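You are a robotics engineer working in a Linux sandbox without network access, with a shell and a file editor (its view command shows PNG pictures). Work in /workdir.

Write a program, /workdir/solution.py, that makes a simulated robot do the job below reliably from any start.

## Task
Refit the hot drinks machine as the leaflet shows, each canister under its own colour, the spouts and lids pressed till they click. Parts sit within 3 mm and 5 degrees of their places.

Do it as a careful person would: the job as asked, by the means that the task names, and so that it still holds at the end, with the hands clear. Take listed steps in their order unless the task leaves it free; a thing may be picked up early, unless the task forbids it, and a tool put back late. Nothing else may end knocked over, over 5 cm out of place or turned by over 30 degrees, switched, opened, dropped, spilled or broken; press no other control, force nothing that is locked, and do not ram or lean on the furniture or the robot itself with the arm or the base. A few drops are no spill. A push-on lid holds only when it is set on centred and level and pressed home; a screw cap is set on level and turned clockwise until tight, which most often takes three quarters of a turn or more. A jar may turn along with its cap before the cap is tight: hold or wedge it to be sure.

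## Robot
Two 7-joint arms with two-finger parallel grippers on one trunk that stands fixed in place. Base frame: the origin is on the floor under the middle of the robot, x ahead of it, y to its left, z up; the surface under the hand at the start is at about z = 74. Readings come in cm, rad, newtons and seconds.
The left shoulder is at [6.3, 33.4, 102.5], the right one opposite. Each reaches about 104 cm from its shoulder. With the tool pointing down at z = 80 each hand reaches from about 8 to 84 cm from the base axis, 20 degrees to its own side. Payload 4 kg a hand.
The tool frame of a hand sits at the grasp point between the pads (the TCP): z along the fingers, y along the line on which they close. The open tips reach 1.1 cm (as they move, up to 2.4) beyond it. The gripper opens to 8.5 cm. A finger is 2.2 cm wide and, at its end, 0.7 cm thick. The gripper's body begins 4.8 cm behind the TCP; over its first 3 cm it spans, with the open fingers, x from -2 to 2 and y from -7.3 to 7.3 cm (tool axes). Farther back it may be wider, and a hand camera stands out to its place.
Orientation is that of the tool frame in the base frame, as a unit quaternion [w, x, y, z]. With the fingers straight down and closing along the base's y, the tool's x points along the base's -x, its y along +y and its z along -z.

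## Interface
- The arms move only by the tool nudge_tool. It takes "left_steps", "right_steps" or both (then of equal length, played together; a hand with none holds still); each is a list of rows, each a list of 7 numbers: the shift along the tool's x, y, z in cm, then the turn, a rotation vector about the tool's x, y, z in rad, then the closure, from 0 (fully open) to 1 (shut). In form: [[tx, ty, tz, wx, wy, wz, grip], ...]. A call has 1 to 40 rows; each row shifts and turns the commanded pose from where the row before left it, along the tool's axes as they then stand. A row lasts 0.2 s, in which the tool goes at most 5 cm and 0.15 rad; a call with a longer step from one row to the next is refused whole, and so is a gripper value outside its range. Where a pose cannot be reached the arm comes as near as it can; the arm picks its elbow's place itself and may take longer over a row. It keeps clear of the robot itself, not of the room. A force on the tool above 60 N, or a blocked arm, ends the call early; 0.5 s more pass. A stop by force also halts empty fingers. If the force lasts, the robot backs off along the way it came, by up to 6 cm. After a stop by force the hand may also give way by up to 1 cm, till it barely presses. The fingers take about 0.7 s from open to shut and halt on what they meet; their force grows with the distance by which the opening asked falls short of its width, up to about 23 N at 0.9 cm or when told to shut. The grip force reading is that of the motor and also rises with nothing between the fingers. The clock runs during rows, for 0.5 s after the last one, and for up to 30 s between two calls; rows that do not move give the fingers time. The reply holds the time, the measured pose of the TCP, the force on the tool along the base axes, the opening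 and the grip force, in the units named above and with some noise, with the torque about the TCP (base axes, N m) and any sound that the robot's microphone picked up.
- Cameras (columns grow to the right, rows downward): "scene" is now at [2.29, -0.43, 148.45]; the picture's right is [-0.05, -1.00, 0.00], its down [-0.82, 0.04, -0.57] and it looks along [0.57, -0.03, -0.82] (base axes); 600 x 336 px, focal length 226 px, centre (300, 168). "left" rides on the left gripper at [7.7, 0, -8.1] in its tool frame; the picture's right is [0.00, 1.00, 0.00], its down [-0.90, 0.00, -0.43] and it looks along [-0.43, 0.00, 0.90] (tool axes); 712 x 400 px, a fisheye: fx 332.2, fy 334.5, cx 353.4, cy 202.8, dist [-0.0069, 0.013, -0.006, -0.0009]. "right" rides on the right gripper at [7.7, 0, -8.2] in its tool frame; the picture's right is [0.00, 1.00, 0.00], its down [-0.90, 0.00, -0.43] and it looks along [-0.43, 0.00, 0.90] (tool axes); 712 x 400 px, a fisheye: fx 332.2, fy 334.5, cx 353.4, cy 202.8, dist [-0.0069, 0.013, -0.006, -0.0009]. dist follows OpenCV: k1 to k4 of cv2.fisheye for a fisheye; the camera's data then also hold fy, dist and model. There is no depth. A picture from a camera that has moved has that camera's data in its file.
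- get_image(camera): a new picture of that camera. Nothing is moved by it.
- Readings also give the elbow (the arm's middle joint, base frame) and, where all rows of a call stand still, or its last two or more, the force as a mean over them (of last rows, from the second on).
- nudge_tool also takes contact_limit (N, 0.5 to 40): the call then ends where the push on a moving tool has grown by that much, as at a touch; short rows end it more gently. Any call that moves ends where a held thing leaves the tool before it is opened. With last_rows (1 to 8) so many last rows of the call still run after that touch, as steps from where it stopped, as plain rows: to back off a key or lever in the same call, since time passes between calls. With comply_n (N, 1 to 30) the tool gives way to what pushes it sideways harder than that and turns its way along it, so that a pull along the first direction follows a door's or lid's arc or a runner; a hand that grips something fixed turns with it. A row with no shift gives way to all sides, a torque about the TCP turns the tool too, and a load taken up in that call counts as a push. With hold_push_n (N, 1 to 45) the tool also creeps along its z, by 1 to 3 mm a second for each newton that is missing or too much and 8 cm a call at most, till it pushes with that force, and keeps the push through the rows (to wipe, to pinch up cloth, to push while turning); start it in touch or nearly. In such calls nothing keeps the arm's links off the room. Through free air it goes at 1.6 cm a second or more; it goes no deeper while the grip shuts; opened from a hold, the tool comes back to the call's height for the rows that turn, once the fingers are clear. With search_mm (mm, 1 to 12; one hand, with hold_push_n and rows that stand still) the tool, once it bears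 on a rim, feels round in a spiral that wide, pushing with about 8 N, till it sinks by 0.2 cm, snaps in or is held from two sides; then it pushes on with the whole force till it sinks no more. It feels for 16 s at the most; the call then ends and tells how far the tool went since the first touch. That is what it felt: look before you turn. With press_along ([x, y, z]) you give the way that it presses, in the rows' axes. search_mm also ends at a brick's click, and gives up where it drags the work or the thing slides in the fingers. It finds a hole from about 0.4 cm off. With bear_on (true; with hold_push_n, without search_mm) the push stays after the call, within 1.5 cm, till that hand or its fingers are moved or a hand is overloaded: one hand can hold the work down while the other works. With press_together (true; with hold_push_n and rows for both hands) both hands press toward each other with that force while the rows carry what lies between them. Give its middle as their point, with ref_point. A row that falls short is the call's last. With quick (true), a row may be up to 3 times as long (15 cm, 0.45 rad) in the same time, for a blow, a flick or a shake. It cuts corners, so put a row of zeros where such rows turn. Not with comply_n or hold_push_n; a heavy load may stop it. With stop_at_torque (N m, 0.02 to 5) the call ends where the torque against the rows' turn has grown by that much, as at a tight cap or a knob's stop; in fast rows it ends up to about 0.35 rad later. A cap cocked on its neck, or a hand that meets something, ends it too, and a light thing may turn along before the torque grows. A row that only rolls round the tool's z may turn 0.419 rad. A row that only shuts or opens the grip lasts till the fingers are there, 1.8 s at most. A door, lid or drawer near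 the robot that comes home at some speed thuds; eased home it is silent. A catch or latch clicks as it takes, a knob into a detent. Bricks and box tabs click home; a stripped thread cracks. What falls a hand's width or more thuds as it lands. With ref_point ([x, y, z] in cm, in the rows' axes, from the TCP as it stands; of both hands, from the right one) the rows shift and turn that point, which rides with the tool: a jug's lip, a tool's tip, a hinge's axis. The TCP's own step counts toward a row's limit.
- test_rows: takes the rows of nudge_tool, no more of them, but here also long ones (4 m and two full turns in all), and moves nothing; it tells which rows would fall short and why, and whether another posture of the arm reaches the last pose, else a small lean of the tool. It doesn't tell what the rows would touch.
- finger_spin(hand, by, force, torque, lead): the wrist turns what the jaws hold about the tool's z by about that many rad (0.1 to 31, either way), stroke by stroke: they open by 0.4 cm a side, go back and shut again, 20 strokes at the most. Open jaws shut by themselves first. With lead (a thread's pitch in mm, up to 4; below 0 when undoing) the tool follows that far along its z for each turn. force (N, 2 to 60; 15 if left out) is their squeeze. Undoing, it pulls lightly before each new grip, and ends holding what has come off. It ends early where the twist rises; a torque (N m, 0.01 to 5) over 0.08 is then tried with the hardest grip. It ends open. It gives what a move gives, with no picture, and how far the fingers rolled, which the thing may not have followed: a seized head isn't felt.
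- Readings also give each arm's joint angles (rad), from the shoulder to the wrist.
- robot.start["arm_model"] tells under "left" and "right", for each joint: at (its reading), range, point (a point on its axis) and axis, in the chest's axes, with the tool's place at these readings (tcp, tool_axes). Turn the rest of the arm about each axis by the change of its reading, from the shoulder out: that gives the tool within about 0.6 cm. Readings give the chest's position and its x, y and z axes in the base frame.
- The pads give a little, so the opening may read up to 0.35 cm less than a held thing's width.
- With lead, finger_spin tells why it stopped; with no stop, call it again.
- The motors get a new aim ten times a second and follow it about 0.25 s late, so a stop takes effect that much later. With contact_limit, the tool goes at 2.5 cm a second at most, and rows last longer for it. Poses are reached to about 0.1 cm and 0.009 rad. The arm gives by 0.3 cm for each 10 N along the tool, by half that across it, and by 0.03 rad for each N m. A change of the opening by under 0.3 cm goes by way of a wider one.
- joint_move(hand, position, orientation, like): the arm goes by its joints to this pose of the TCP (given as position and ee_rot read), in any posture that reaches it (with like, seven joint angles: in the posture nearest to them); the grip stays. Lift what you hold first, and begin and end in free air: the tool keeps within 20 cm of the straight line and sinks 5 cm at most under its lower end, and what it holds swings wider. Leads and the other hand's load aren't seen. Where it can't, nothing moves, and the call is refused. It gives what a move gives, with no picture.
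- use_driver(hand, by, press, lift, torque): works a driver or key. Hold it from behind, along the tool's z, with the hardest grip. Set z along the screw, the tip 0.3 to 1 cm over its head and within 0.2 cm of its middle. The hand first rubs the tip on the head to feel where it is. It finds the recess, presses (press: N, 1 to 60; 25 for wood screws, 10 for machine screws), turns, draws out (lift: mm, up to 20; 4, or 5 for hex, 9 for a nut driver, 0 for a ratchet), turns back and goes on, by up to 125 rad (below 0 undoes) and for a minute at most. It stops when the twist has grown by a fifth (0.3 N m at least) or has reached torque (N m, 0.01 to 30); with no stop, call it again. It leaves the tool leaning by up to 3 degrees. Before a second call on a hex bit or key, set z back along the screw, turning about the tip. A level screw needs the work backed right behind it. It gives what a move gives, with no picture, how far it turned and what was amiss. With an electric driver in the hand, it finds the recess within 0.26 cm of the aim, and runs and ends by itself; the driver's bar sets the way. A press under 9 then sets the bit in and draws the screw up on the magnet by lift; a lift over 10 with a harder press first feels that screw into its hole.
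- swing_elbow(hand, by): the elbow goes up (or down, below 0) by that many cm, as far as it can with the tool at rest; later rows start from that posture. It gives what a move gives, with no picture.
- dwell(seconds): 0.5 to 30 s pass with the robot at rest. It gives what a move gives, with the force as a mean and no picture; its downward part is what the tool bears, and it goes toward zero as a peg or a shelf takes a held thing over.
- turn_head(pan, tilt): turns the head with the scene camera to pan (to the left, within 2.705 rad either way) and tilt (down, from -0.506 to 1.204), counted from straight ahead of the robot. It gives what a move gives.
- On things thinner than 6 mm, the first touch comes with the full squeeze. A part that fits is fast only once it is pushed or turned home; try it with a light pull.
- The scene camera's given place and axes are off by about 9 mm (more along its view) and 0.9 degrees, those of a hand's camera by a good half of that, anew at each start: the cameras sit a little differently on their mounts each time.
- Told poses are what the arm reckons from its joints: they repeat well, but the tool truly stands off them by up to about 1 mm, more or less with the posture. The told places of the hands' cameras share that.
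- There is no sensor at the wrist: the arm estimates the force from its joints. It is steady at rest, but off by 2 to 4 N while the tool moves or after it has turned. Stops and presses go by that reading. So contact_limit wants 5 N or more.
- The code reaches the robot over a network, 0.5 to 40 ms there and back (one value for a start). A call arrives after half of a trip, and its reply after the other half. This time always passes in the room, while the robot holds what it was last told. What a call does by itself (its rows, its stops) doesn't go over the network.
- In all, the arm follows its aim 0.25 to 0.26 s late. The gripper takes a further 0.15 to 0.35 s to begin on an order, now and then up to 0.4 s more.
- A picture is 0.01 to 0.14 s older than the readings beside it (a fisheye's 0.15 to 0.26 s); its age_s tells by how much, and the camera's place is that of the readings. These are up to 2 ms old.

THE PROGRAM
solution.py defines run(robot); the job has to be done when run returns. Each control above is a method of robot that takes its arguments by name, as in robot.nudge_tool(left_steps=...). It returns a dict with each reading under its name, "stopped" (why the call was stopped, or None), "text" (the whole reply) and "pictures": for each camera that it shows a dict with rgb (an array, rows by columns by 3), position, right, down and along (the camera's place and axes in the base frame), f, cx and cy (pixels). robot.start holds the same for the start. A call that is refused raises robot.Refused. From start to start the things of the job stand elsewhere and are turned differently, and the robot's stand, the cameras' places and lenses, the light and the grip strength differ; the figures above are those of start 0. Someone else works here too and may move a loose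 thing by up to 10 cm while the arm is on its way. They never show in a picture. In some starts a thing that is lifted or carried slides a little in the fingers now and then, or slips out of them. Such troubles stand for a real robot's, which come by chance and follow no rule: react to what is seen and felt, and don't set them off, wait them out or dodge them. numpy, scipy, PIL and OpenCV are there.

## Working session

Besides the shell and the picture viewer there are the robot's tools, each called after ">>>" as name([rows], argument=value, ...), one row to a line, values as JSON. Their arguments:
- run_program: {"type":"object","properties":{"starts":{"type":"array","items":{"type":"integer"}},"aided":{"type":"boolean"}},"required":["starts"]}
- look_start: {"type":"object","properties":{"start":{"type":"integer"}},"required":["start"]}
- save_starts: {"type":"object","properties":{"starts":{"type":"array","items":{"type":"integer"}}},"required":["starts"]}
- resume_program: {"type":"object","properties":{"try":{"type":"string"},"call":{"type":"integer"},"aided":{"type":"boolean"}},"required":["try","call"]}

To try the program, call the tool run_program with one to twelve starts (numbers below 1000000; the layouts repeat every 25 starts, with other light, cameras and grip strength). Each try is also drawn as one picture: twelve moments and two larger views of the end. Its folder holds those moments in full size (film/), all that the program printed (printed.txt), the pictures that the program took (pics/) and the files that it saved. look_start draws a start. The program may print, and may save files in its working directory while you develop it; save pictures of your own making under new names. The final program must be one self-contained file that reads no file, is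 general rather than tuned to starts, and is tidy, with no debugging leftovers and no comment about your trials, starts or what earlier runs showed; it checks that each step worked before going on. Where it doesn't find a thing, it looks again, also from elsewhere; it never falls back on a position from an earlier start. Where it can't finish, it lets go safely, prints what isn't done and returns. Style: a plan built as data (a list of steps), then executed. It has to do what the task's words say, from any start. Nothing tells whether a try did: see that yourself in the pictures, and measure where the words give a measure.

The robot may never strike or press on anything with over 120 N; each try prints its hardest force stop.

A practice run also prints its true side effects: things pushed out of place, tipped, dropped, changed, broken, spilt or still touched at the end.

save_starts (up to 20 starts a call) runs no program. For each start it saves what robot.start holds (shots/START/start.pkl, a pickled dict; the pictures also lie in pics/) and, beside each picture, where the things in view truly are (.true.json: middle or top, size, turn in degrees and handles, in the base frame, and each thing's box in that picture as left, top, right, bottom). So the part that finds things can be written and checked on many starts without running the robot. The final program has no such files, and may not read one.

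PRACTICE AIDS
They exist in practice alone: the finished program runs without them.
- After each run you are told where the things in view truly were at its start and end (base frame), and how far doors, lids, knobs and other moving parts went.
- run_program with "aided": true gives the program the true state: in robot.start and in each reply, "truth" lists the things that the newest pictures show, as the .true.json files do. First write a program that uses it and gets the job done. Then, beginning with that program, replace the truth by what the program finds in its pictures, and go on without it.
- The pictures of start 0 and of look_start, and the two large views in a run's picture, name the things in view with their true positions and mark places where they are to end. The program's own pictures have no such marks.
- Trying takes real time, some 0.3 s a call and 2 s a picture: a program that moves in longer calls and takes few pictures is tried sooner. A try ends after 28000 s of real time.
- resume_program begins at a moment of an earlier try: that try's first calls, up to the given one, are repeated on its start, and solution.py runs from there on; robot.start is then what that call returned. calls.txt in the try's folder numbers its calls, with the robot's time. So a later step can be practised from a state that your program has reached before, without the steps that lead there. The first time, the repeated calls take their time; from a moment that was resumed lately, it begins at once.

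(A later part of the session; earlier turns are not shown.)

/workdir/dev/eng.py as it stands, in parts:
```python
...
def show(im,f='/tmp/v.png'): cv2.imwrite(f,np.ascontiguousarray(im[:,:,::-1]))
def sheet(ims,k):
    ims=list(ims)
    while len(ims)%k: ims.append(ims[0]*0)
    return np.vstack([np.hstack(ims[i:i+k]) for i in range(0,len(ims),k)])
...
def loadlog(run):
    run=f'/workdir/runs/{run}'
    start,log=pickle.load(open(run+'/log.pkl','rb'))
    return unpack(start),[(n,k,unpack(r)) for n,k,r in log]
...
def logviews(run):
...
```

```bash
cd /workdir; cat src/h_*.py src/i_*.py; cat dev/rec.py
```

```text
# ---------------------------------------------------------------- doing the job

# Where each hand looks first: eye and target in the machine's frame, and heading; mirrored for the right hand.
SURVEY = [((-16, 24, 40), (-2, 22, 0), 0), ((-19, 3, 29), (0, 0, 11), 0), ((-14, -15, 24), (0, 0, 14), 55),
          ((2, 5, 48), (5, 17, 0), 90), ((22, 25, 44), (10, 22, 0), 180)]
# Where they look for what is still missing.
SECOND_LOOK = [((28, 27, 36), (31, 12, 0), -90), ((8, 22, 30), (12, 16, 0), -90), ((-20, 0, 26), (-8, 0, 0), 0),
               ((-8, 34, 34), (-2, 36, 0), 0), ((12, 34, 34), (22, 34, 0), 0)]
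DOWN = np.array([0, 0, -1.0])


class Job:
    """Carries out the plan's steps, checking each."""

    def __init__(self, robot, plan):
        self.robot = robot
        self.hands = [Hand(robot, name) for name in HANDS]
        self.world = World(self.hands, [HOLDER] + [step.kind for step in plan])
        self.planner = Planner(self.world)

    # ------------------------------------------------------------ getting about

    def travel(self, hand, goal):
        """Takes the hand to the goal along a free way; False if there is none."""
        planner, balls = self.planner, hand.balls()
        posture = planner.better_posture(hand, balls, planner.obstacles())
        if posture is not None:
            note("posture", hand.joints, posture)  # dev
            hand.take_posture(posture)
        routes = planner.routes(hand, hand.pose, hand.joints, goal, balls, planner.obstacles(), self.world.other(hand))
        for poses, _ in itertools.islice(routes, 4):
            if hand.can_follow(poses):
                stopped = hand.follow(poses, 3)
                note("travel", hand.name, len(poses), np.round(apart(hand.pose, goal), 2), stopped)  # dev
                if stopped:
                    raise Trouble(stopped)
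                return True
            note("cannot follow")  # dev
        return False

    def reach(self, stance, goal):
        if not self.travel(stance.hand, goal) or apart(stance.hand.pose, goal)[0] > 1.5:
            self.planner.failures.append((stance.hand.name, stance.tool))
            raise Trouble(f"no free way for the {stance.hand.name} hand")

    def park(self, hand):
        spot = shift(28, 66 * hand.arm.side, 110)
        if np.linalg.norm(hand.pose[:3, 3] - spot[:3, 3]) > 5:
            roll = np.clip(hand.arm.roll(hand.pose, hand.joints), -150, 150)
            for share in (1, 0.6, 0):
                if self.travel(hand, spot @ pointing(hand.arm.bearing(spot) + share * roll - 180)):
                    return
            raise Trouble(f"no free way for the {hand.name} hand")

    def back_off(self, hand):
        hand.follow([hand.pose @ shift(0, 0, -depth) for depth in (0.5, 1.1, 2, 3.5, 5.3, HOVER)])

    # ------------------------------------------------------------ looking

    def look(self, hand, eye, target, heading):
        self.park(self.world.other(hand))
        for pose in itertools.islice(self.planner.viewpoints(hand, eye, target, heading), 3):
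            if self.travel(hand, pose):
                return hand.view()
        return None

    def tour(self, stations):
        """The views from the stations, first with one hand and then, mirrored, with the other."""
        for hand in self.hands:
            mirror, machine = np.array([1, hand.arm.side, 1]), self.world.machine
            for eye, target, heading in stations:
                view = self.look(hand, *apply(machine, mirror * [eye, target]), yaw_of(machine) + heading * hand.arm.side)
                if view:
                    yield view

    def find_machine(self):
        views = [hand.view(self.robot.start) for hand in self.hands]
        for hand, (heading, lean) in itertools.product(self.hands, ((0, 20), (-30, 10), (30, 10), (0, 35))):
            if any(self.world.find_machine(view) for view in views):
                return views
            hand.follow(sweep(hand.pose, shift(*hand.pose[:3, 3]) @ pointing(heading, lean)))
            views = [hand.view()]
        raise Trouble("the machine is nowhere to be seen")

    def survey(self):
        world, views = self.world, []
        for view in itertools.chain(self.find_machine(), self.tour(SURVEY)):
            views.append(view)
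            world.calibrate(view)
        world.correct(views)
        note("machine", world.machine[:3, 3], yaw_of(world.machine), [hand.mount for hand in self.hands])  # dev
        self.search(world.parts, views)
        corners = [part.pose[:2, 3] for part in world.loose] + list(apply(world.machine, MACHINE[0].corners)[:, :2])
        world.worktop = ConvexHull(corners).equations

    def search(self, parts, views=()):
        """Finds the parts that are missing anywhere on the table, looking from more places if need be."""
        world, views = self.world, list(views)
        more = self.tour(SECOND_LOOK if views else [SURVEY[0], SURVEY[3], SURVEY[4], *SECOND_LOOK])
        while True:
            world.find_parts(parts, views, apply(world.machine, (8, -3, 0)), (36, 52))
            if all(part.pose is not None or not part.kind.grips for part in parts):
                return
            new = list(itertools.islice(more, 2))
            if not new:
                return
            views += new

    def observe(self, hand, target):
        """Takes a picture, finds the target's exact place in it and follows up parts that have been moved."""
        world, view = self.world, hand.view()
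        for part in sorted(world.loose, key=lambda part: part is not target):
            before = part.pose
            pose, share, count = world.settle(part.kind, before, [view], part)
            if part is target:  # dev
                note("observe", part.kind.name, round(share, 2), count, np.round(untwist(inverse(before) @ pose), 2), truth(part.kind, pose))  # dev
            if share > 0.55 and (part is target or apart(before, pose)[0] > 1):
                part.pose = pose
            elif share < 0.4 and count > 40 or part is target:
                part.pose = None
                world.find_parts([part], [view], before[:3, 3], (18, 18))
                note("moved?", part.kind.name, round(share, 2), count, np.round(before[:3, 3], 1), part.pose is not None)  # dev
                if part.pose is None and part is not target:
                    part.pose = before

    def register(self, hand):
        """A picture whose place is corrected by the machine's edges in it."""
        world, view = self.world, hand.view()
        seen, share, count = refine(MACHINE, world.machine, [view], (0.1, 0.1, 0.1, 0.004, 0.004, 0.004),
                                    ((5, 3, 2, 1.5),), world.bodies()[1:] + hand.carrying(), view.pose)
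        fix = world.machine @ inverse(seen) if share > 0.5 and count > 40 else np.eye(4)
        note("register", round(share, 2), count, np.round(untwist(inverse(shift(*hand.pose[:3, 3])) @ fix @ shift(*hand.pose[:3, 3])), 3))  # dev
        view.pose, view.tool = fix @ view.pose, fix @ view.tool
        return view

    def check_load(self, hand, view):
        """Finds how the part sits in the fingers now; True if it has slid."""
        kind, grasp = hand.load.kind, hand.grasp
        expected = view.tool @ inverse(grasp.tool)
        frame = shift(*apply(expected, grasp.point))
        frame[:3, :3] = view.tool[:3, :3]
        firm, loose = (refine(kind.solids, expected, [view], spreads, widths, self.world.bodies(), frame)
                       for spreads, widths in (((0.04, 0.06, 0.04, 0.01, 0.015, 0.015), ((5, 3, 2, 1.5),)),
                                               ((0.5, 0.1, 0.5, 0.04, 0.15, 0.06), ((22, 16, 11), (8, 5, 3), (2, 1.5)))))
        slid = loose[1] > firm[1] + 0.08
        pose, share, count = loose if slid else firm
        note("load", kind.name, count, "firm %.2f" % firm[1], np.round(untwist(inverse(frame) @ firm[0] @ inverse(expected) @ frame), 2), "loose %.2f" % loose[1], np.round(untwist(inverse(frame) @ loose[0] @ inverse(expected) @ frame), 2), truth(kind, pose))  # dev
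        if share < 0.4:
            raise Trouble(f"the {kind.name} isn't in the fingers as it should be")
        hand.grasp = Grasp(inverse(pose) @ view.tool, grasp.point, grasp.width)
        return slid and np.any(np.array(apart(expected, pose)) > (0.4, 4))

    # ------------------------------------------------------------ handling

    def pick_up(self, part, stance):
        world, hand, grasp = self.world, stance.hand, stance.grasp
        hold = inverse(part.pose) @ stance.tool
        self.park(world.other(hand))
        hand.set_jaws(stance.opening)
        self.reach(stance, stance.tool @ shift(0, 0, -HOVER))
        self.observe(hand, part)
        if part.pose is None or np.any(np.array(apart(part.pose @ hold, stance.tool)) > (1.0, 8)):
            raise Trouble(f"the {part.kind.name} has been moved")
        tool = part.pose @ hold
        if not self.planner.is_free(part, tool, stance.opening):
            raise Trouble(f"no room for the fingers at the {part.kind.name}")
        if hand.glide(tool, [apply(tool, (0, 0, -3.5))]):
            self.planner.failures.append((hand.name, tool))
            raise Trouble(f"the fingers met something at the {part.kind.name}")
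        hand.set_jaws(0)
        note("grip", hand.name, part.kind.name, hand.opening, hand.force)  # dev
        if abs(hand.opening - grasp.width) > 0.45:
            raise Trouble(f"the fingers missed the {part.kind.name}")
        view, pose = hand.view(), tool @ inverse(grasp.tool)
        frame = shift(*apply(pose, grasp.point)) @ turn("z", heading_of(tool))
        pose, share, count = refine(part.kind.solids, pose, [view], (0.1, 0.2, 0, 0, 0, 0.04 * (len(part.kind.yaws(pose)) > 1)),
                                    ((10, 6), (4, 3, 2, 1.5)), world.bodies(part), frame)
        note("held", round(share, 2), count, np.round(untwist(inverse(frame) @ pose @ grasp.tool @ inverse(tool) @ frame), 2), truth(part.kind, pose))  # dev
        hand.load, hand.grasp, part.pose = part, Grasp(inverse(pose) @ hand.pose, grasp.point, grasp.width), None
        way = stance.way[::-1] @ inverse(stance.tool) @ hand.pose
        stopped = hand.glide(way[-1], way[:-1, :3, 3], limit=12)
        if stopped:
            raise Trouble(stopped)

    def aim(self, hand, step, goal):
        """Looks at the held part and its seat; returns the tool's pose at which it sits there."""
        world, view = self.world, self.register(hand)
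        if self.check_load(hand, view):
            raise Slid
        base = next((part for part in world.parts if step and part.step and part.kind is step.onto
                     and abs(part.step.seat[1] - step.seat[1]) < 1), None)
        if base:
            held = [(hand.load.kind.solids, view.tool @ inverse(hand.grasp.tool))]
            pose, share, count = refine(base.kind.solids, base.pose, [view], (0.05, 0.1, 0, 0, 0, 0.01 * bool(base.kind.folds)),
                                        ((5, 3, 2, 1.5),), world.bodies(base) + held)
            note("base", base.kind.name, round(share, 2), count, np.round(pose[:3, 3] - base.pose[:3, 3], 2), truth(base.kind, pose))  # dev
            base.pose = pose if share > 0.5 else base.pose
            goal = base.pose @ inverse(base.step.home(world)) @ goal
        return hand.pose @ inverse(view.tool) @ goal @ hand.grasp.tool

    def set_in(self, hand, stance, step, careful):
        """From just over the seat, lowers the part and presses it home; True if it got there."""
        raised = shift(*stance.way[-1, :3, 3] - stance.tool[:3, 3])
        tool = self.aim(hand, step, stance.part)
        for _ in range(3):
            if hand.glide(raised @ tool):
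                return False
            last, tool = tool, self.aim(hand, step, stance.part)
            note("aim", np.round(tool[:3, 3] - stance.tool[:3, 3], 2), np.round(apart(last, tool), 2))  # dev
            if apart(last, tool)[0] < 0.2:
                break
        hand.clicked = False
        hand.glide(shift(0, 0, -0.6) @ tool, [tool[:3, 3] + (0, 0, 0.9 * raised[2, 3])], 0.2, 6)
        note("touch", np.round(hand.pose[:3, 3] - tool[:3, 3], 2), hand.force, hand.clicked)  # dev
        if not step.slides:
            hand.glide(shift(0, 0, -1.0) @ tool, (), 0.1, 14)
            note("press", np.round(hand.pose[:3, 3] - tool[:3, 3], 2), hand.force, hand.clicked)  # dev
        if careful and hand.pose[2, 3] - tool[2, 3] > 0.3 and not hand.clicked:
            hand.feel(12, DOWN, search_mm=3)
            note("felt", np.round(hand.pose[:3, 3] - tool[:3, 3], 2), hand.force, hand.clicked)  # dev
        if hand.clicked if step.clicks else hand.pose[2, 3] - tool[2, 3] < 0.3:
            return True
        hand.glide(raised @ tool, limit=15)
        return False

    def let_go(self, hand, opening, pose):
        """Opens the fingers, leaving the part at about that pose, and draws the hand back."""
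        part = hand.load
        hand.set_jaws(opening)
        part.pose, hand.load = pose, None
        self.back_off(hand)

    def deliver(self, move, step):
        """Takes the held part to its place; True if that is the step's seat and it went in."""
        hand, part, stance = move.pick.hand, move.part, move.place
        for attempt in range(5):
            try:
                self.reach(stance, stance.way[0] @ inverse(stance.grasp.tool) @ hand.grasp.tool)
                if not move.final:
                    if self.check_load(hand, hand.view()):
                        raise Slid
                    break
                for pose in stance.way[1:-1]:
                    hand.glide(pose @ inverse(stance.grasp.tool) @ hand.grasp.tool)
                if self.set_in(hand, stance, step, attempt > 0):
                    self.let_go(hand, stance.opening, step.home(self.world) @ shift(-step.slides))
                    return True
            except Slid:
                note("slid")  # dev
            hand.glide(stance.way[0] @ inverse(stance.grasp.tool) @ hand.grasp.tool, stance.way[:0:-1, :3, 3], limit=12)
            stance = self.planner.restance(hand, stance.part, step.way if move.final else LIFT)
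            if stance is None:
                raise Trouble(f"the {part.kind.name} can't be set down as it is held")
        else:
            raise Trouble(f"the {part.kind.name} doesn't go in")
        self.put_down(hand, stance)
        return False

    def put_down(self, hand, stance):
        tool = stance.part @ hand.grasp.tool
        hand.glide(shift(0, 0, 1) @ tool)
        hand.glide(shift(0, 0, -0.7) @ tool, (), 0.2, 5)
        part = hand.load
        self.let_go(hand, stance.opening, stance.part)
        self.observe(hand, part)

    def push_home(self, part, step):
        world = self.world
        stance = self.planner.pusher(part, step)
        hand = stance.hand
        self.park(world.other(hand))
        hand.set_jaws(0)
        self.reach(stance, stance.way[0])
        hand.glide(stance.way[-1], stance.way[1:-1, :3, 3])
        forward = world.machine[:3, 0]
        hand.glide(shift(*0.8 * forward) @ stance.tool, (), 0.3, 8)
        note("pushed", np.round(hand.pose[:3, 3] - stance.tool[:3, 3], 2), hand.force)  # dev
        part.pose = step.home(world)
        hand.glide(shift(*-1.5 * forward) @ hand.pose)
        hand.set_jaws(WIDEST)
        self.back_off(hand)
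        return hand

    def inspect(self, hand, part, step):
        """Looks at a part that should be in its seat, and notes whether it is."""
        world, view = self.world, self.register(hand)
        kind, others = part.kind, world.bodies(part)
        level = refine(kind.solids, part.pose, [view], (0.3, 0.3, 0, 0, 0, 0.04 * bool(kind.folds)), ((12, 8, 5), (3, 2, 1.5)), others)
        free = refine(kind.solids, level[0], [view], (0.4, 0.4, 0.4, 0.1, 0.1, 0.04 * bool(kind.folds)), ((12, 8, 5), (3, 2, 1.5)), others)
        part.pose, share, count = free if free[1] > level[1] + 0.15 else level
        distance, angle = kind.misfit(part.pose, step.home(world))
        note("inspect", kind.name, count, "level %.2f" % level[1], np.round(untwist(inverse(step.home(world)) @ level[0]), 2), "free %.2f" % free[1], np.round(untwist(inverse(step.home(world)) @ free[0]), 2), truth(kind, part.pose))  # dev
        if share < 0.4:
            part.pose = None
        elif distance < 0.33 and angle < 4.5:
            part.step = step

    def still_holds(self, hand):
        hand.follow([], 2)
        try:
            return hand.opening > hand.grasp.width - 0.6 and self.check_load(hand, hand.view()) is not None
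        except Trouble:
            return hand.opening > 0.6

    def unload(self, hand):
        """Puts what the hand holds on a free spot of the table; looks for it if it has fallen."""
        part = hand.load
        for spot in itertools.islice(self.planner.spots(part, hand.pose[:3, 3]), 40):
            if not self.still_holds(hand):
                break
            stance = self.planner.restance(hand, spot, LIFT)
            try:
                if stance and self.travel(hand, stance.way[0]):
                    self.put_down(hand, stance)
                    return
            except Trouble as trouble:
                print(f"{part.kind.name}: {trouble}")
        hand.load = None
        hand.set_jaws(WIDEST)
        self.observe(hand, None)
        self.world.find_parts([part], [hand.view()], hand.pose[:3, 3], (25, 25))

    def recover(self):
        """After a trouble: sets down what a hand still holds, and draws the fingers back."""
        for hand in self.hands:
            if hand.load:
                self.unload(hand)
            if self.planner.is_hemmed_in(hand):
                hand.set_jaws(min(WIDEST, hand.opening + 1.2))
                self.back_off(hand)

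    def fit(self, step):
        world = self.world
        for _ in range(10):
            parts = [part for part in world.parts if part.kind is step.kind and part.step is None]
            try:
                if all(part.pose is None for part in parts):
                    self.search(parts)
                parts = [part for part in parts if part.pose is not None]
                if not parts:
                    return False
                part = parts[0]
                if step.slides and step.is_under_way(world, part.pose):
                    self.inspect(self.push_home(part, step), part, step)
                else:
                    move = self.planner.plan(parts, step)
                    part = move.part
                    note("move", part.kind.name, move.pick.hand.name, move.final, "%.1f" % move.cost, *["%d/%d" % (heading_of(s.tool), np.degrees(np.arctan2(-s.tool[2, 0], -s.tool[2, 2]))) for s in (move.pick, move.place)], move.pick.grasp.width, move.pick.opening, move.place.opening)  # dev
                    self.pick_up(part, move.pick)
                    if self.deliver(move, step):
                        self.inspect(move.pick.hand, part, step)
            except Trouble as trouble:
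                print(f"{step.kind.name}: {trouble}")
                note("TROUBLE", trouble)  # dev
                self.recover()
            if any(part.step is step for part in world.parts):
                return True
        return False
# ---------------------------------------------------------------- the plan

@dataclass(frozen=True)
class Step:
    """One part to its seat, as the leaflet shows. Places are in the machine's frame."""

    kind: Kind
    seat: tuple
    way: tuple  # the offsets by which it comes in; the last is just over the seat
    onto: Kind = None  # the part that takes it
    clicks: bool = False
    slides: float = 0.0  # how far in front of its seat it is set down, to be pushed home

    def home(self, world):
        return world.machine @ shift(*self.seat)

    def goal(self, world):
        """Where the hand brings it; what slides is tipped a little, to keep the hand off the shelf."""
        return self.home(world) @ (shift(-self.slides, 0, 0.17) @ turn("y", -8) if self.slides else np.eye(4))

    def is_under_way(self, world, pose):
        """Whether a part at that pose stands in line with the seat, so that a push takes it home."""
        x = apply(inverse(self.home(world)), pose[:3, 3])[0]
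        distance, angle = self.kind.misfit(pose, self.home(world) @ shift(x))
        return -self.slides - 1.5 < x < 1 and distance < 0.7 and angle < 6


def from_above(height):
    return (0, 0, height + 4), (0, 0, height)


LANES = (LANE, -LANE)
PLAN = [Step(TRAY, (-2.05, 0, 1.2), ((-1.5, 0, 6), (-0.3, 0, 1.7)), slides=3.5),
        Step(GRILLE, (-2.05, 0, 3.1), ((-6.5, 0, 3.5), (-3, 0, 1.6), (0, 0, 1.4)), onto=TRAY),
        *(Step(SPOUT, (0, y, 9.6), from_above(3.8), clicks=True) for y in LANES),
        *(Step(FUNNEL, (0, y, 13.4), from_above(2.0), onto=SPOUT) for y in LANES),
        *(Step(TRAP, (0, y, 17.2), from_above(1.8), onto=FUNNEL) for y in LANES),
        Step(TEA, (10.22, LANE, 19.6), from_above(2.0)),
        Step(COFFEE, (10.22, -LANE, 19.6), from_above(2.0)),
        *(Step(CHUTE, (0, y, 18.3), from_above(2.8), onto=TRAP) for y in LANES),
        Step(LID, (10.22, LANE, 29.5), from_above(1.8), onto=TEA, clicks=True),
        Step(LID, (10.22, -LANE, 29.5), from_above(1.8), onto=COFFEE, clicks=True)]


def run(robot):
    job = Job(robot, PLAN)
    job.survey()
    for step in PLAN:
        if not job.fit(step):
            print("not done:", step.kind.name)
            break
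    for hand in job.hands:
        job.park(hand)


# ---- development recorder
import pickle as _pickle, time as _time, traceback as _traceback
_run = run
def note(*a):
    with open('notes.txt', 'a') as f: print('%4.0f #%d' % (RECORDER.now, len(RECORDER.log)), *a, file=f)
_NAMES = {'drip tray':'drip tray','drip grille':'grille','whipper spout':'spout','mixing funnel':'funnel','steam trap':'steam trap','tea canister':'tea canister','coffee canister':'coffee canister','powder chute':'chute','canister lid':'lid','spout holder':'spout holder'}
def truth(kind, pose):
    best = None
    c = apply(pose, (-1.35 * ('canister' in kind.name) + 1.2 * (kind.name == 'chute'), 0, {'drip tray':1.3,'grille':1,'spout':2.3,'funnel':2.2,'steam trap':.9,'chute':2.2,'lid':1.25}.get(kind.name, 5.25)))
    for t in RECORDER.truth:
        if _NAMES.get(t['name']) == kind.name:
            d = c - t['centre']
            if best is None or np.linalg.norm(d) < np.linalg.norm(best[0]): best = d, t
    if best is None: return ''
    return 'ERR %.2f %.2f %.2f yaw %.0f tilt %d' % (*best[0], wrap((yaw_of(pose) - best[1]['yaw'] - 90) * kind.folds) / max(1, kind.folds), best[1]['tilt'])
class _Recorder:
    truth = []
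    def __init__(s, robot): s._r = robot; s.start = robot.start; s.Refused = robot.Refused; s.log = []; s.spent = {}
    def __getattr__(s, name):
        def call(**k):
            t = _time.time()
            try: r = getattr(s._r, name)(**k)
            except s._r.Refused as e: s.log.append((name, k, ('refused', str(e)))); raise
            s.spent[name] = s.spent.get(name, 0) + _time.time() - t
            s.log.append((name, k, r))
            if name == 'get_image': s.truth = r.get('truth') or []
            if 'time_s' in r: s.now = r['time_s']
            return r
        return call
def run(robot):
    np.set_printoptions(suppress=True, linewidth=200, precision=3)
    global RECORDER
    rec = RECORDER = _Recorder(robot); t = _time.time(); rec.now = 0
    try: _run(rec)
    except Exception: _traceback.print_exc(); print(_traceback.format_exc())
    print('real %.0f s, sim %.0f s, calls %d' % (_time.time() - t, rec.now, len(rec.log)), {k: round(v) for k, v in rec.spent.items()})
    def pack(r):
        if not isinstance(r, dict) or not r.get('pictures'): return r
        return {**r, 'pictures': {c: {**p, 'rgb': cv2.imencode('.png', np.asarray(p['rgb'], np.uint8))[1]} for c, p in r['pictures'].items()}}
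    _pickle.dump((pack(robot.start), [(n, k, pack(r)) for n, k, r in rec.log]), open('log.pkl', 'wb'))
```

```bash
cd /workdir; cat dev/eng.py dev/plantest.py dev/dims.py dev/sub.py; cat runs/012_start0/calls.txt | cut -c1-170 | sed -n 30,70p
```

```text
import glob,pickle,json,sys
for _f in sorted(glob.glob('/workdir/src/[a-z]_*.py')): exec(compile(open(_f).read(),_f,'exec'))
from base import quat_R
def note(*a): print(*a)
def truth(*a): return ''
def show(im,f='/tmp/v.png'): cv2.imwrite(f,np.ascontiguousarray(im[:,:,::-1]))
def sheet(ims,k):
    ims=list(ims)
    while len(ims)%k: ims.append(ims[0]*0)
    return np.vstack([np.hstack(ims[i:i+k]) for i in range(0,len(ims),k)])
def oldviews(run,X=None):
    out=[]
    for n,h,r in pickle.load(open(f'/workdir/runs/{run}/shots.pkl','rb')):
        v=View(r['pictures'][h],h,np.eye(4),8.53); v.name=n
        CT=np.eye(4); CT[:3,:3]=np.array([[0,-0.9028,-0.43],[1,0,0],[0,-0.43,0.9028]]); CT[:3,3]=(7.69,0.04,-8.15) if h=='right' else (7.69,-0.07,-8.1)
        v.tool=v.told@inverse(CT)
        if X: v.pose=v.told@twist(X[h])
        out.append(v)
    return out
def draw(view,items,k=2,crop=None,gamma=0.7,width=1.5):
    """items: (outline, pose)"""
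    im=(255*(view.rgb/255.)**gamma).astype(np.uint8)
    im=cv2.resize(im,None,fx=k,fy=k,interpolation=cv2.INTER_CUBIC); allp=[]
    for o,pose in items:
        if not len(o.points): continue
        px,n,off,st=o.match(inverse(view.pose)@pose,width); allp.append(px)
        for p,f,s in zip(px,off,st):
            cv2.circle(im,tuple(int(v) for v in np.round(((p+.5)*k-.5)*4)),5,(0,255,0) if s>0 and abs(f)<1 else (255,0,0),-1,cv2.LINE_AA,2)
    if crop:
        P=np.concatenate(allp)*k if allp else np.array([[300.,200],[400,300]])*k
        c=(P.min(0)+P.max(0))/2; h=max((P.max(0)-P.min(0)).max()*0.62,30)
        M=np.array([[crop/2/h,0,crop/2-c[0]*crop/2/h],[0,crop/2/h,crop/2-c[1]*crop/2/h]])
        im=cv2.warpAffine(im,M,(crop,crop),flags=cv2.INTER_AREA)
    return im[::-1,::-1]
def pose_of(d,h):
    P=shift(*d[h+'_position']); P[:3,:3]=quat_R(d[h+'_ee_rot']); return P
def startviews(s):
    d=pickle.load(open(f'/workdir/shots/{s}/start.pkl','rb'))
    return [View(d['pictures'][h],h,pose_of(d,h),d[h+'_grip_width']) for h in HANDS]
np.set_printoptions(suppress=True, linewidth=200, precision=3)
def unpack(r):
    if not isinstance(r, dict) or not r.get('pictures'): return r
    return {**r, 'pictures': {c: {**p, 'rgb': cv2.imdecode(p['rgb'],1)} for c, p in r['pictures'].items()}}
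def loadlog(run):
    run=f'/workdir/runs/{run}'
    start,log=pickle.load(open(run+'/log.pkl','rb'))
    return unpack(start),[(n,k,unpack(r)) for n,k,r in log]
class Replay:
    class Refused(Exception): pass
    def __init__(s,run): s.start,s.log=loadlog(run); s.i=0
    def __getattr__(s,name):
        def call(**k):
            n,kk,r=s.log[s.i]; s.i+=1
            assert n==name,(s.i,n,name)
            if isinstance(r,tuple): raise s.Refused(r[1])
            return r
        return call
class Kin:
    """kinematic stand-in for the robot: no pictures but those of the start"""
    class Refused(Exception): pass
    def __init__(s,start):
        s.start=start; s.state={k:v for k,v in start.items() if k!='pictures'}; s.A={h:Arm(start,h) for h in HANDS}; s.rowcount=0; s.trace=[]
        s.P={h:pose_of(start,h) for h in HANDS}
    def put(s,h,P,q):
        s.P[h]=P; s.state={**s.state,h+'_position':list(P[:3,3]),h+'_ee_rot':list(np.roll(Rotation.from_matrix(P[:3,:3]).as_quat(),1)),h+'_joint angles':list(q),'stopped':None}
    def nudge_tool(s,**k):
        for h in HANDS:
            if h+'_steps' not in k: continue
            P=s.P[h]; q=np.array(s.state[h+'_joint angles'])
            for r in k[h+'_steps']:
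                assert np.linalg.norm(r[:3])<=5 and np.linalg.norm(r[3:6])<=.15,r
                P=P@twist(np.array(r[:6])); (q,),(ok,)=s.A[h].solve(P,q,10,0.0); s.rowcount+=1; s.trace.append((h,P,q))
                if not ok: print('KIN short',h,np.round(q,2))
            s.put(h,P,q); s.state[h+'_grip_width']=8.5*(1-r[6])
        return s.state
    def test_rows(s,**k): return {'text':'every row is in reach'}
    def joint_move(s,hand,position,orientation,like):
        s.put(hand,s.A[hand].forward(like)[0][0],like); return s.state
    def get_image(s,camera): return s.start
def logviews(run):
    start,log=loadlog(run); last=start
    V=[View(start['pictures'][h],h,pose_of(start,h),start[h+'_grip_width']) for h in HANDS]
    for v in V: v.truth=start.get('truth'); v.call=0
    for i,(n,k,r) in enumerate(log):
        if isinstance(r,tuple): continue
        if n=='get_image':
            h=k['camera']; v=View(r['pictures'][h],h,pose_of(last,h),last[h+'_grip_width']); v.truth=r.get('truth'); v.call=i+1; v.joints=last[h+'_joint angles']; v.age=r['pictures'][h].get('age_s'); V.append(v)
        elif 'left_position' in r: last=r
    return start,V
class FakeHand:
    def __init__(s,n): s.name=n; s.mount=np.zeros(6)
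def calibrated(run,n=12):
    start,V=logviews(run); W=World([FakeHand(h) for h in HANDS],[HOLDER,TRAY,GRILLE,TEA,COFFEE]+[SPOUT,FUNNEL,TRAP,CHUTE,LID]*2); any(W.find_machine(v) for v in V[:2])
    import io,contextlib
    with contextlib.redirect_stdout(io.StringIO()):
        for v in V[:n]: W.correct([v]); W.calibrate(v)
    W.correct(V); return W,V
RUNS=['011_start%d'%s for s in (2,4,5,7,8,9,17,18,20,22)]+['010_start1']
def surveyed(run):
    start,V=logviews(run); W=World([FakeHand(h) for h in HANDS],[HOLDER,TRAY,GRILLE,TEA,COFFEE]+[SPOUT,FUNNEL,TRAP,CHUTE,LID]*2); W.machine,m=pickle.load(open(f'/workdir/dev/cal_{run}.pkl','rb'))
    for h,x in zip(W.hands,m): h.mount=x
    W.correct(V); return W,V
def truths(V):
    T={}
    for v in V:
        for t in v.truth or []:
            if 'size' in t: T[(t['name'],tuple(t['centre']))]=t
    return list(T.values())
KINDOF={'drip tray':TRAY,'drip grille':GRILLE,'whipper spout':SPOUT,'mixing funnel':FUNNEL,'steam trap':TRAP,'tea canister':TEA,'coffee canister':COFFEE,'powder chute':CHUTE,'canister lid':LID,'spout holder':HOLDER}
def truepose(t):
    k=KINDOF[t['name']]; c=t['centre']; P=shift(c[0],c[1],t['foot_top_z'][0])@turn('z',t['yaw']+90)
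    if k in (TEA,COFFEE): P=P@shift(1.35)
    if k is CHUTE: P=P@shift(-1.2)
    if k is SPOUT and t['tilt']>45: P=shift(*c)@turn('z',t['yaw'])@turn('x' if t['tilt']<135 else 'y',t['tilt'])@shift(0,0,-2.3)
    return k,P
def shottruth(s):
    T={}
    for f in glob.glob(f'/workdir/shots/{s}/pics/*.true.json'):
        for t in json.load(open(f))['things']:
            if t['name'] in KINDOF: T[tuple(t['centre'])]=t
    return list(T.values())
from eng import *
import time
M=pickle.load(open('machines.pkl','rb'))
def trueworld(s):
    start=pickle.load(open(f'/workdir/shots/{s}/start.pkl','rb')); K=Kin(start); hands=[Hand(K,h) for h in HANDS]
    T=[truepose(t) for t in shottruth(s)]; W=World(hands,[k for k,p in T]); W.machine=shift(*M[s])
    for part,(k,p) in zip(W.parts,T): part.pose=p
    W.worktop=ConvexHull([p.pose[:2,3] for p in W.parts]).equations
    return W
def desc(st): return '%d/%d'%(heading_of(st.tool),np.degrees(np.arctan2(-st.tool[2,0],-st.tool[2,2])))
def run1(s):
    W=trueworld(s); P=Planner(W); out=[f'{s}:']; t0=time.time()
    for step in PLAN:
        for k in range(4):
            parts=[p for p in W.loose if p.kind is step.kind]; t=time.time()
            try: m=P.plan(parts,step)
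            except Trouble as e: out.append(f'FAIL({step.kind.name})'); parts[0].pose=step.goal(W); parts[0].step=step; break
            m.part.pose=m.place.part
            if VERBOSE or m.cost>4.5 or not m.final or time.time()-t>10: out.append(f"{'' if m.final else 'ASIDE '}{m.part.kind.name[:5]} {m.pick.hand.name[0]} {desc(m.pick)}>{desc(m.place)} w{m.pick.grasp.width} g{m.pick.grasp.cost:.1f} c{m.cost:.1f} {time.time()-t:.0f}s;")
            if m.final: m.part.step=step; m.part.pose=m.part.pose if not step.slides else W.machine@shift(*step.seat); break
    return ' '.join(out)+f' [{time.time()-t0:.0f}s]'
VERBOSE='-v' in sys.argv
if __name__=='__main__':
    from multiprocessing import Pool
    for o in Pool(2).imap(run1,[int(a) for a in sys.argv[1:] if a!='-v'] or range(25)): print(o,flush=True)
from eng import *
def fitdims(build,par,views,pose,X,fixed=(),others=(),widths=(4,3,2,2,1.5,1.2,1.2),viewsig=(0.04,0.0008),freepose=(0,0,0,0,0,0),mountsig=1,prior=0.4):
    """joint fit of dims, mounts, pose, small per-view errors"""
    names=[n for n in par if n not in fixed]; par=dict(par); par0=dict(par); X={h:np.array(X[h]) for h in X}; X0={h:X[h].copy() for h in X}
    E=np.zeros((len(views),6)); m=len(names); N=m+18+6*len(views)
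    for width in widths:
        sol=build(**par); alt=[]
        for n in names:
            alt.append([s.corners for s in build(**{**par,n:par[n]+0.01})])
        A=[];b=[];w=[]
        for k,v in enumerate(views):
            v.pose=v.told@twist(X[v.hand])@twist(E[k]); o=Outline(sol,pose,v,others)
            if not len(o.points): continue
            T=inverse(v.pose)@pose; px,nr,off,st=o.match(T,width); J=np.zeros((len(px),N))
            d=lambda T,P:((v.pixels(apply(T,P))-px)*nr).sum(1)
            for j in range(m):
                P=np.zeros_like(o.points)
                for si in np.unique(o.ids[:,0]):
                    sel=o.ids[:,0]==si; s=sol[si]; i=o.ids[sel,1]; c=alt[j][si]
                    P[sel]=c[s.ends[i,0]]*(1-s.shares[i])+c[s.ends[i,1]]*s.shares[i]
                J[:,j]=d(T,P)/0.01
            for j in range(6):
                e=np.zeros(6); e[j]=1e-4
                J[:,m+6*HANDS.index(v.hand)+j]=J[:,m+18+6*k+j]=d(twist(-e)@T,o.points)/1e-4
                J[:,m+12+j]=d(T@twist(e),o.points)/1e-4
            A.append(J);b.append(off);w.append(np.minimum(st/.25,1))
        A,b,w=map(np.concatenate,(A,b,w))
        sig=np.r_[[prior]*m,np.array([1,1,1,.03,.03,.03]*2)*mountsig,np.array(freepose)+1e-6,([viewsig[0]]*3+[viewsig[1]]*3)*len(views)]
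        cur=np.r_[[par[n]-par0[n] for n in names],X['left']-X0['left'],X['right']-X0['right'],np.zeros(6),E.ravel()]; x=np.zeros(N)
        for sc in np.array([1,.6,.4,.3,.3])*width+.1:
            t=w/(1+((b-A@x)/sc)**2)**1.5; H=(A.T*t)@A+np.diag(sig**-2.); x=np.linalg.solve(H,(A.T*t)@b-cur/sig**2)
        for j,n in enumerate(names): par[n]+=x[j]
        X['left']+=x[m:m+6]; X['right']+=x[m+6:m+12]; pose=pose@twist(x[m+12:m+18]); E+=x[m+18:].reshape(-1,6)
    sd=np.sqrt(np.linalg.inv(H).diagonal())
    print(', '.join(f'{n}={par[n]:.2f}'+(f'±{sd[j]:.2f}' if sd[j]>0.03 else '') for j,n in enumerate(names)))
    print('pose',np.round(pose[:3,3],3),np.round(np.degrees(untwist(pose)[3:]),2),'res',np.median(abs(b-A@x)[w>0]).round(3),'viewerr',E.std(0).round(4))
    for k,v in enumerate(views): v.pose=v.told@twist(X[v.hand])@twist(E[k])
    return par,pose,X,E
def sub(p,a,b):
    p=p if p.startswith('/') else __import__('glob').glob(f'/workdir/src/{p}_*.py')[0]
    s=open(p).read(); assert a in s,(p,a); open(p,'w').write(s.replace(a,b))
def between(p,a,b,new):
    p=p if p.startswith('/') else __import__('glob').glob(f'/workdir/src/{p}_*.py')[0]
    s=open(p).read(); i=s.index(a); j=s.index(b,i+1) if b else len(s); open(p,'w').write(s[:i]+new+s[j:])
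30 41.1 s get_image
31 41.5 s test_rows
32 44.8 s nudge_tool
33 44.8 s get_image
34 45.2 s test_rows
35 48.9 s nudge_tool
36 49.0 s get_image
37 75.3 s nudge_tool
38 75.4 s test_rows
39 79.8 s nudge_tool
40 79.8 s get_image
41 83.1 s nudge_tool
42 86.3 s test_rows
43 93.2 s nudge_tool
44 93.2 s get_image
45 97.3 s joint_move
46 97.4 s test_rows
47 101.3 s nudge_tool
48 104.5 s joint_move
49 104.7 s test_rows
50 112.4 s nudge_tool
51 112.4 s get_image
52 115.3 s joint_move
53 115.4 s test_rows
54 119.2 s nudge_tool
55 119.2 s get_image
56 124.5 s test_rows
57 128.6 s nudge_tool
58 130.9 s joint_move
59 131.1 s test_rows
60 139.6 s nudge_tool
61 139.6 s get_image
62 143.6 s nudge_tool
63 144.7 s nudge_tool
64 144.7 s get_image
65 148.1 s nudge_tool
66 150.4 s joint_move
67 153.1 s test_rows
68 159.4 s nudge_tool
69 159.5 s get_image
70 162.5 s nudge_tool
```

View /workdir/start0/pics/000_scene.png

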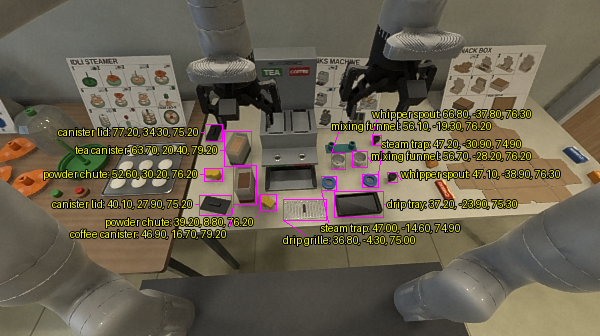

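```bash
cd /workdir; cut -c1-260 runs/012_start0/notes.txt | grep -v -E "calibrate|found|travel|posture" | head -60; ls runs/012_start0 runs/012_start0/pics | head -60; cat runs/012_start0/printed.txt | head -30
```

```text
  49 #36 machine [51.769 -0.041 74.011] -0.025713169059214152 [array([-0.044, -0.163, -1.17 , -0.007, -0.008,  0.003]), array([ 0.071, -0.095, -0.336,  0.   , -0.006,  0.001])]
  49 #36 move drip tray right True 1.5 -88/0 89/0 0.3 2.3 2.3
  80 #40 observe drip tray 0.87 170 [ 0.02  0.16  0.    0.    0.   -0.  ] ERR 0.09 0.06 0.01 yaw -0 tilt 0
  83 #41 TROUBLE the fingers met something at the drip tray
  83 #41 move drip tray right True 1.5 91/0 -90/0 0.3 2.3 2.3
  93 #44 observe drip tray 0.06 169 [-0.06 -0.05  0.    0.    0.   -0.  ] ERR 1.34 8.91 0.01 yaw -0 tilt 0
  93 #44 moved? drip tray 0.06 169 [ 37.3 -23.8  74. ] False
  93 #44 TROUBLE the drip tray has been moved
 119 #55 move drip tray right True 1.5 -86/0 89/0 0.3 2.3 2.3
 140 #61 observe drip tray 0.94 199 [-0.27  0.12  0.    0.    0.   -0.02] ERR -0.01 0.07 0.01 yaw 0 tilt 0
 145 #63 grip right drip tray 0.28 [ 2.  -3.5 -0.4]
 145 #64 held 0.74 162 [-0.   -0.02  0.   -0.    0.   -0.  ] ERR 0.07 0.09 0.01 yaw 0 tilt 0
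 159 #69 register 0.74 141 [ 0.091 -0.104  0.028 -0.001 -0.001 -0.002]
 159 #69 load drip tray 99 firm 0.55 [-0.03  0.02  0.   -0.01 -0.01  0.  ] loose 0.60 [-0.35 -0.1   0.21 -0.   -0.01  0.02] ERR -0.00 -0.10 0.05 yaw 0 tilt 8
 162 #71 register 0.73 95 [ 0.066 -0.121  0.032 -0.002 -0.    -0.002]
 162 #71 load drip tray 102 firm 0.53 [-0.01 -0.01  0.   -0.    0.    0.  ] loose 0.85 [-0.24 -0.01 -0.   -0.   -0.01  0.  ] ERR 0.01 0.06 -0.04 yaw -1 tilt 8
 162 #71 aim [-0.09 -0.11  0.04] [0.22 0.74]
 164 #73 register 0.86 101 [ 0.072 -0.107  0.042 -0.001 -0.    -0.002]
 164 #73 load drip tray 132 firm 0.75 [-0.  0. -0. -0.  0.  0.] loose 0.78 [-0.01 -0.   -0.   -0.   -0.01  0.  ] ERR -0.04 0.05 0.03 yaw 0 tilt 8
 164 #73 aim [-0.1  -0.13  0.03] [0.02 0.02]
 166 #74 touch [-0.05  0.06  0.76] [-1.1  1.3 -0.3] False
 172 #79 register 0.74 147 [ 0.092 -0.086  0.034 -0.001 -0.001 -0.002]
 172 #79 load drip tray 112 firm 0.61 [ 0.    0.01  0.   -0.   -0.   -0.  ] loose 0.81 [-0.06  0.01  0.19 -0.    0.03 -0.  ] ERR 0.10 0.14 -0.15 yaw -0 tilt 9
 175 #81 register 0.75 103 [ 0.072 -0.086  0.059 -0.001 -0.001 -0.002]
 175 #81 load drip tray 124 firm 0.84 [ 0.01  0.01 -0.   -0.    0.    0.  ] loose 0.83 [ 0.05  0.01 -0.   -0.   -0.02  0.  ] ERR 0.02 0.14 -0.13 yaw -0 tilt 8
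 175 #81 aim [-0.09  0.    0.12] [0.04 0.15]
 178 #82 touch [0.   0.02 0.68] [0.9 1.4 1.5] False
 181 #83 felt [-0.1   0.01 -0.47] [-1.2  0.2  4.9] False
 185 #86 register 0.87 235 [ 0.078 -0.091  0.061 -0.    -0.001 -0.001]
 185 #86 inspect drip tray 147 level 0.41 [-3.26 -0.17  0.    0.    0.   -0.  ] free 0.52 [-3.35 -0.23  0.1  -0.04  0.02 -0.01] ERR -0.14 -0.21 0.01 yaw -2 tilt 0
 207 #93 pushed [-0.1  -0.03  0.06] [-1.5 -2.1 -1.3]
 212 #97 register 0.86 208 [ 0.028 -0.024  0.025  0.    -0.002 -0.001]
 212 #97 inspect drip tray 124 level 0.64 [ 0.15 -0.09  0.    0.    0.   -0.  ] free 0.88 [-0.02 -0.08 -0.02 -0.    0.05 -0.01] ERR 0.06 -0.01 -0.01 yaw -0 tilt 0
 212 #97 move grille left True 3.4 0/40 0/40 0.9 2.9 2.9
 235 #105 observe grille 0.94 122 [-0.16  0.02  0.    0.    0.    0.  ] ERR -0.15 -0.08 0.01 yaw -0 tilt 0
 240 #107 grip left grille 1.0 [ 0.8 -0.4  0.3]
 240 #108 held 0.65 105 [-0.03 -0.03  0.    0.    0.    0.  ] ERR -0.18 -0.01 0.01 yaw -0 tilt 0
 248 #113 register 0.81 59 [ 0.02   0.001  0.035  0.    -0.001 -0.   ]
 248 #113 load grille 105 firm 0.64 [-0.01 -0.02  0.01  0.    0.01 -0.  ] loose 0.66 [-0.02  0.01  0.11  0.01  0.02  0.01] ERR -0.15 0.06 0.03 yaw -0 tilt 0
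 248 #113 base drip tray 0.83 71 [-0.04 -0.    0.  ] ERR 0.02 -0.01 -0.01 yaw -0 tilt 0
 250 #115 register 0.81 66 [ 0.061 -0.018  0.037 -0.    -0.001 -0.   ]
 250 #115 load grille 107 firm 0.66 [ 0.01 -0.02  0.01  0.    0.    0.  ] loose 0.66 [0.05 0.03 0.1  0.03 0.03 0.02] ERR -0.06 0.01 0.05 yaw 0 tilt 2
 250 #115 base drip tray 0.85 85 [0.05 0.05 0.  ] ERR 0.06 0.04 -0.01 yaw -0 tilt 0
 250 #115 aim [0.18 0.02 0.08] [0.07 0.49]
 253 #116 touch [0.07 0.04 0.64] [-1.1  0.  -1.7] False
 256 #117 press [-0.06 -0.06  0.27] [-0.4  0.7  1.5] False
 260 #120 register 0.83 140 [-0.018 -0.005  0.038  0.    -0.     0.   ]
 260 #120 inspect grille 87 level 0.59 [ 0.72  0.19  0.    0.    0.   -0.  ] free 0.69 [ 0.59  0.21 -0.03  0.   -0.05  0.02] ERR 0.54 0.15 -0.39 yaw -0 tilt 6
 260 #120 TROUBLE no way to take the grille to its place
 260 #120 TROUBLE no way to take the grille to its place
 260 #120 TROUBLE no way to take the grille to its place
 260 #120 TROUBLE no way to take the grille to its place
 260 #120 TROUBLE no way to take the grille to its place
 260 #120 TROUBLE no way to take the grille to its place
 260 #120 TROUBLE no way to take the grille to its place
 260 #120 TROUBLE no way to take the grille to its place
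 260 #120 TROUBLE no way to take the grille to its place
runs/012_start0:
calls.txt
film
film.png
log.pkl
notes.txt
pics
printed.txt
solution.py

runs/012_start0/pics:
000_left.json
000_left.png
000_right.json
000_right.png
000_scene.json
000_scene.png
006_left.json
006_left.png
009_left.json
009_left.png
013_left.json
013_left.png
016_left.json
016_left.png
020_left.json
020_left.png
027_right.json
027_right.png
032_right.json
032_right.png
036_right.json
036_right.png
039_right.json
039_right.png
043_right.json
043_right.png
048_right.json
048_right.png
054_right.json
054_right.png
063_left.json
063_left.png
068_left.json
068_left.png
076_right.json
076_right.png
079_right.json
079_right.png
086_right.json
086_right.png
088_right.json
088_right.png
090_right.json
090_right.png
097_right.json
097_right.png
099_right.json
099_right.png
105_right.json
drip tray: the fingers met something at the drip tray
drip tray: the drip tray has been moved
grille: no way to take the grille to its place
grille: no way to take the grille to its place
grille: no way to take the grille to its place
grille: no way to take the grille to its place
grille: no way to take the grille to its place
grille: no way to take the grille to its place
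grille: no way to take the grille to its place
grille: no way to take the grille to its place
grille: no way to take the grille to its place
not done: grille
real 222 s, sim 273 s, calls 123 {'test_rows': 9, 'nudge_tool': 100, 'get_image': 33, 'joint_move': 16}
```

```bash
cd /workdir/dev; cat > /tmp/a.py <<'E'
from eng import *
start,log=loadlog('012_start0')
for i in (38,39,40,42,43):
    n,k,r=log[i]
    print(i+1,n,{a:(len(b) if isinstance(b,list) else b) for a,b in k.items()}, r.get('text','')[:700].replace('\n',' | '))
    if r.get('truth'): print([ (t['name'],t['centre']) for t in r['truth'] if 'tray' in t['name']])
_,V=logviews('012_start0')
show(sheet([v.rgb[::-1,::-1] for v in V if v.call in (40,44,61,64)],2))
E
OMP_NUM_THREADS=1 PYTHONPATH=. python3 /tmp/a.py
```

```text
Traceback (most recent call last):
  File "/tmp/a.py", line 1, in <module>
    from eng import *
  File "/workdir/dev/eng.py", line 2, in <module>
    for _f in sorted(glob.glob('/workdir/src/[a-z]_*.py')): exec(compile(open(_f).read(),_f,'exec'))
                                                            ~~~~^^^^^^^^^^^^^^^^^^^^^^^^^^^^^^^^^^^^
  File "/workdir/src/a_geom.py", line 5, in <module>
    import cv2
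ModuleNotFoundError: No module named 'cv2'
```

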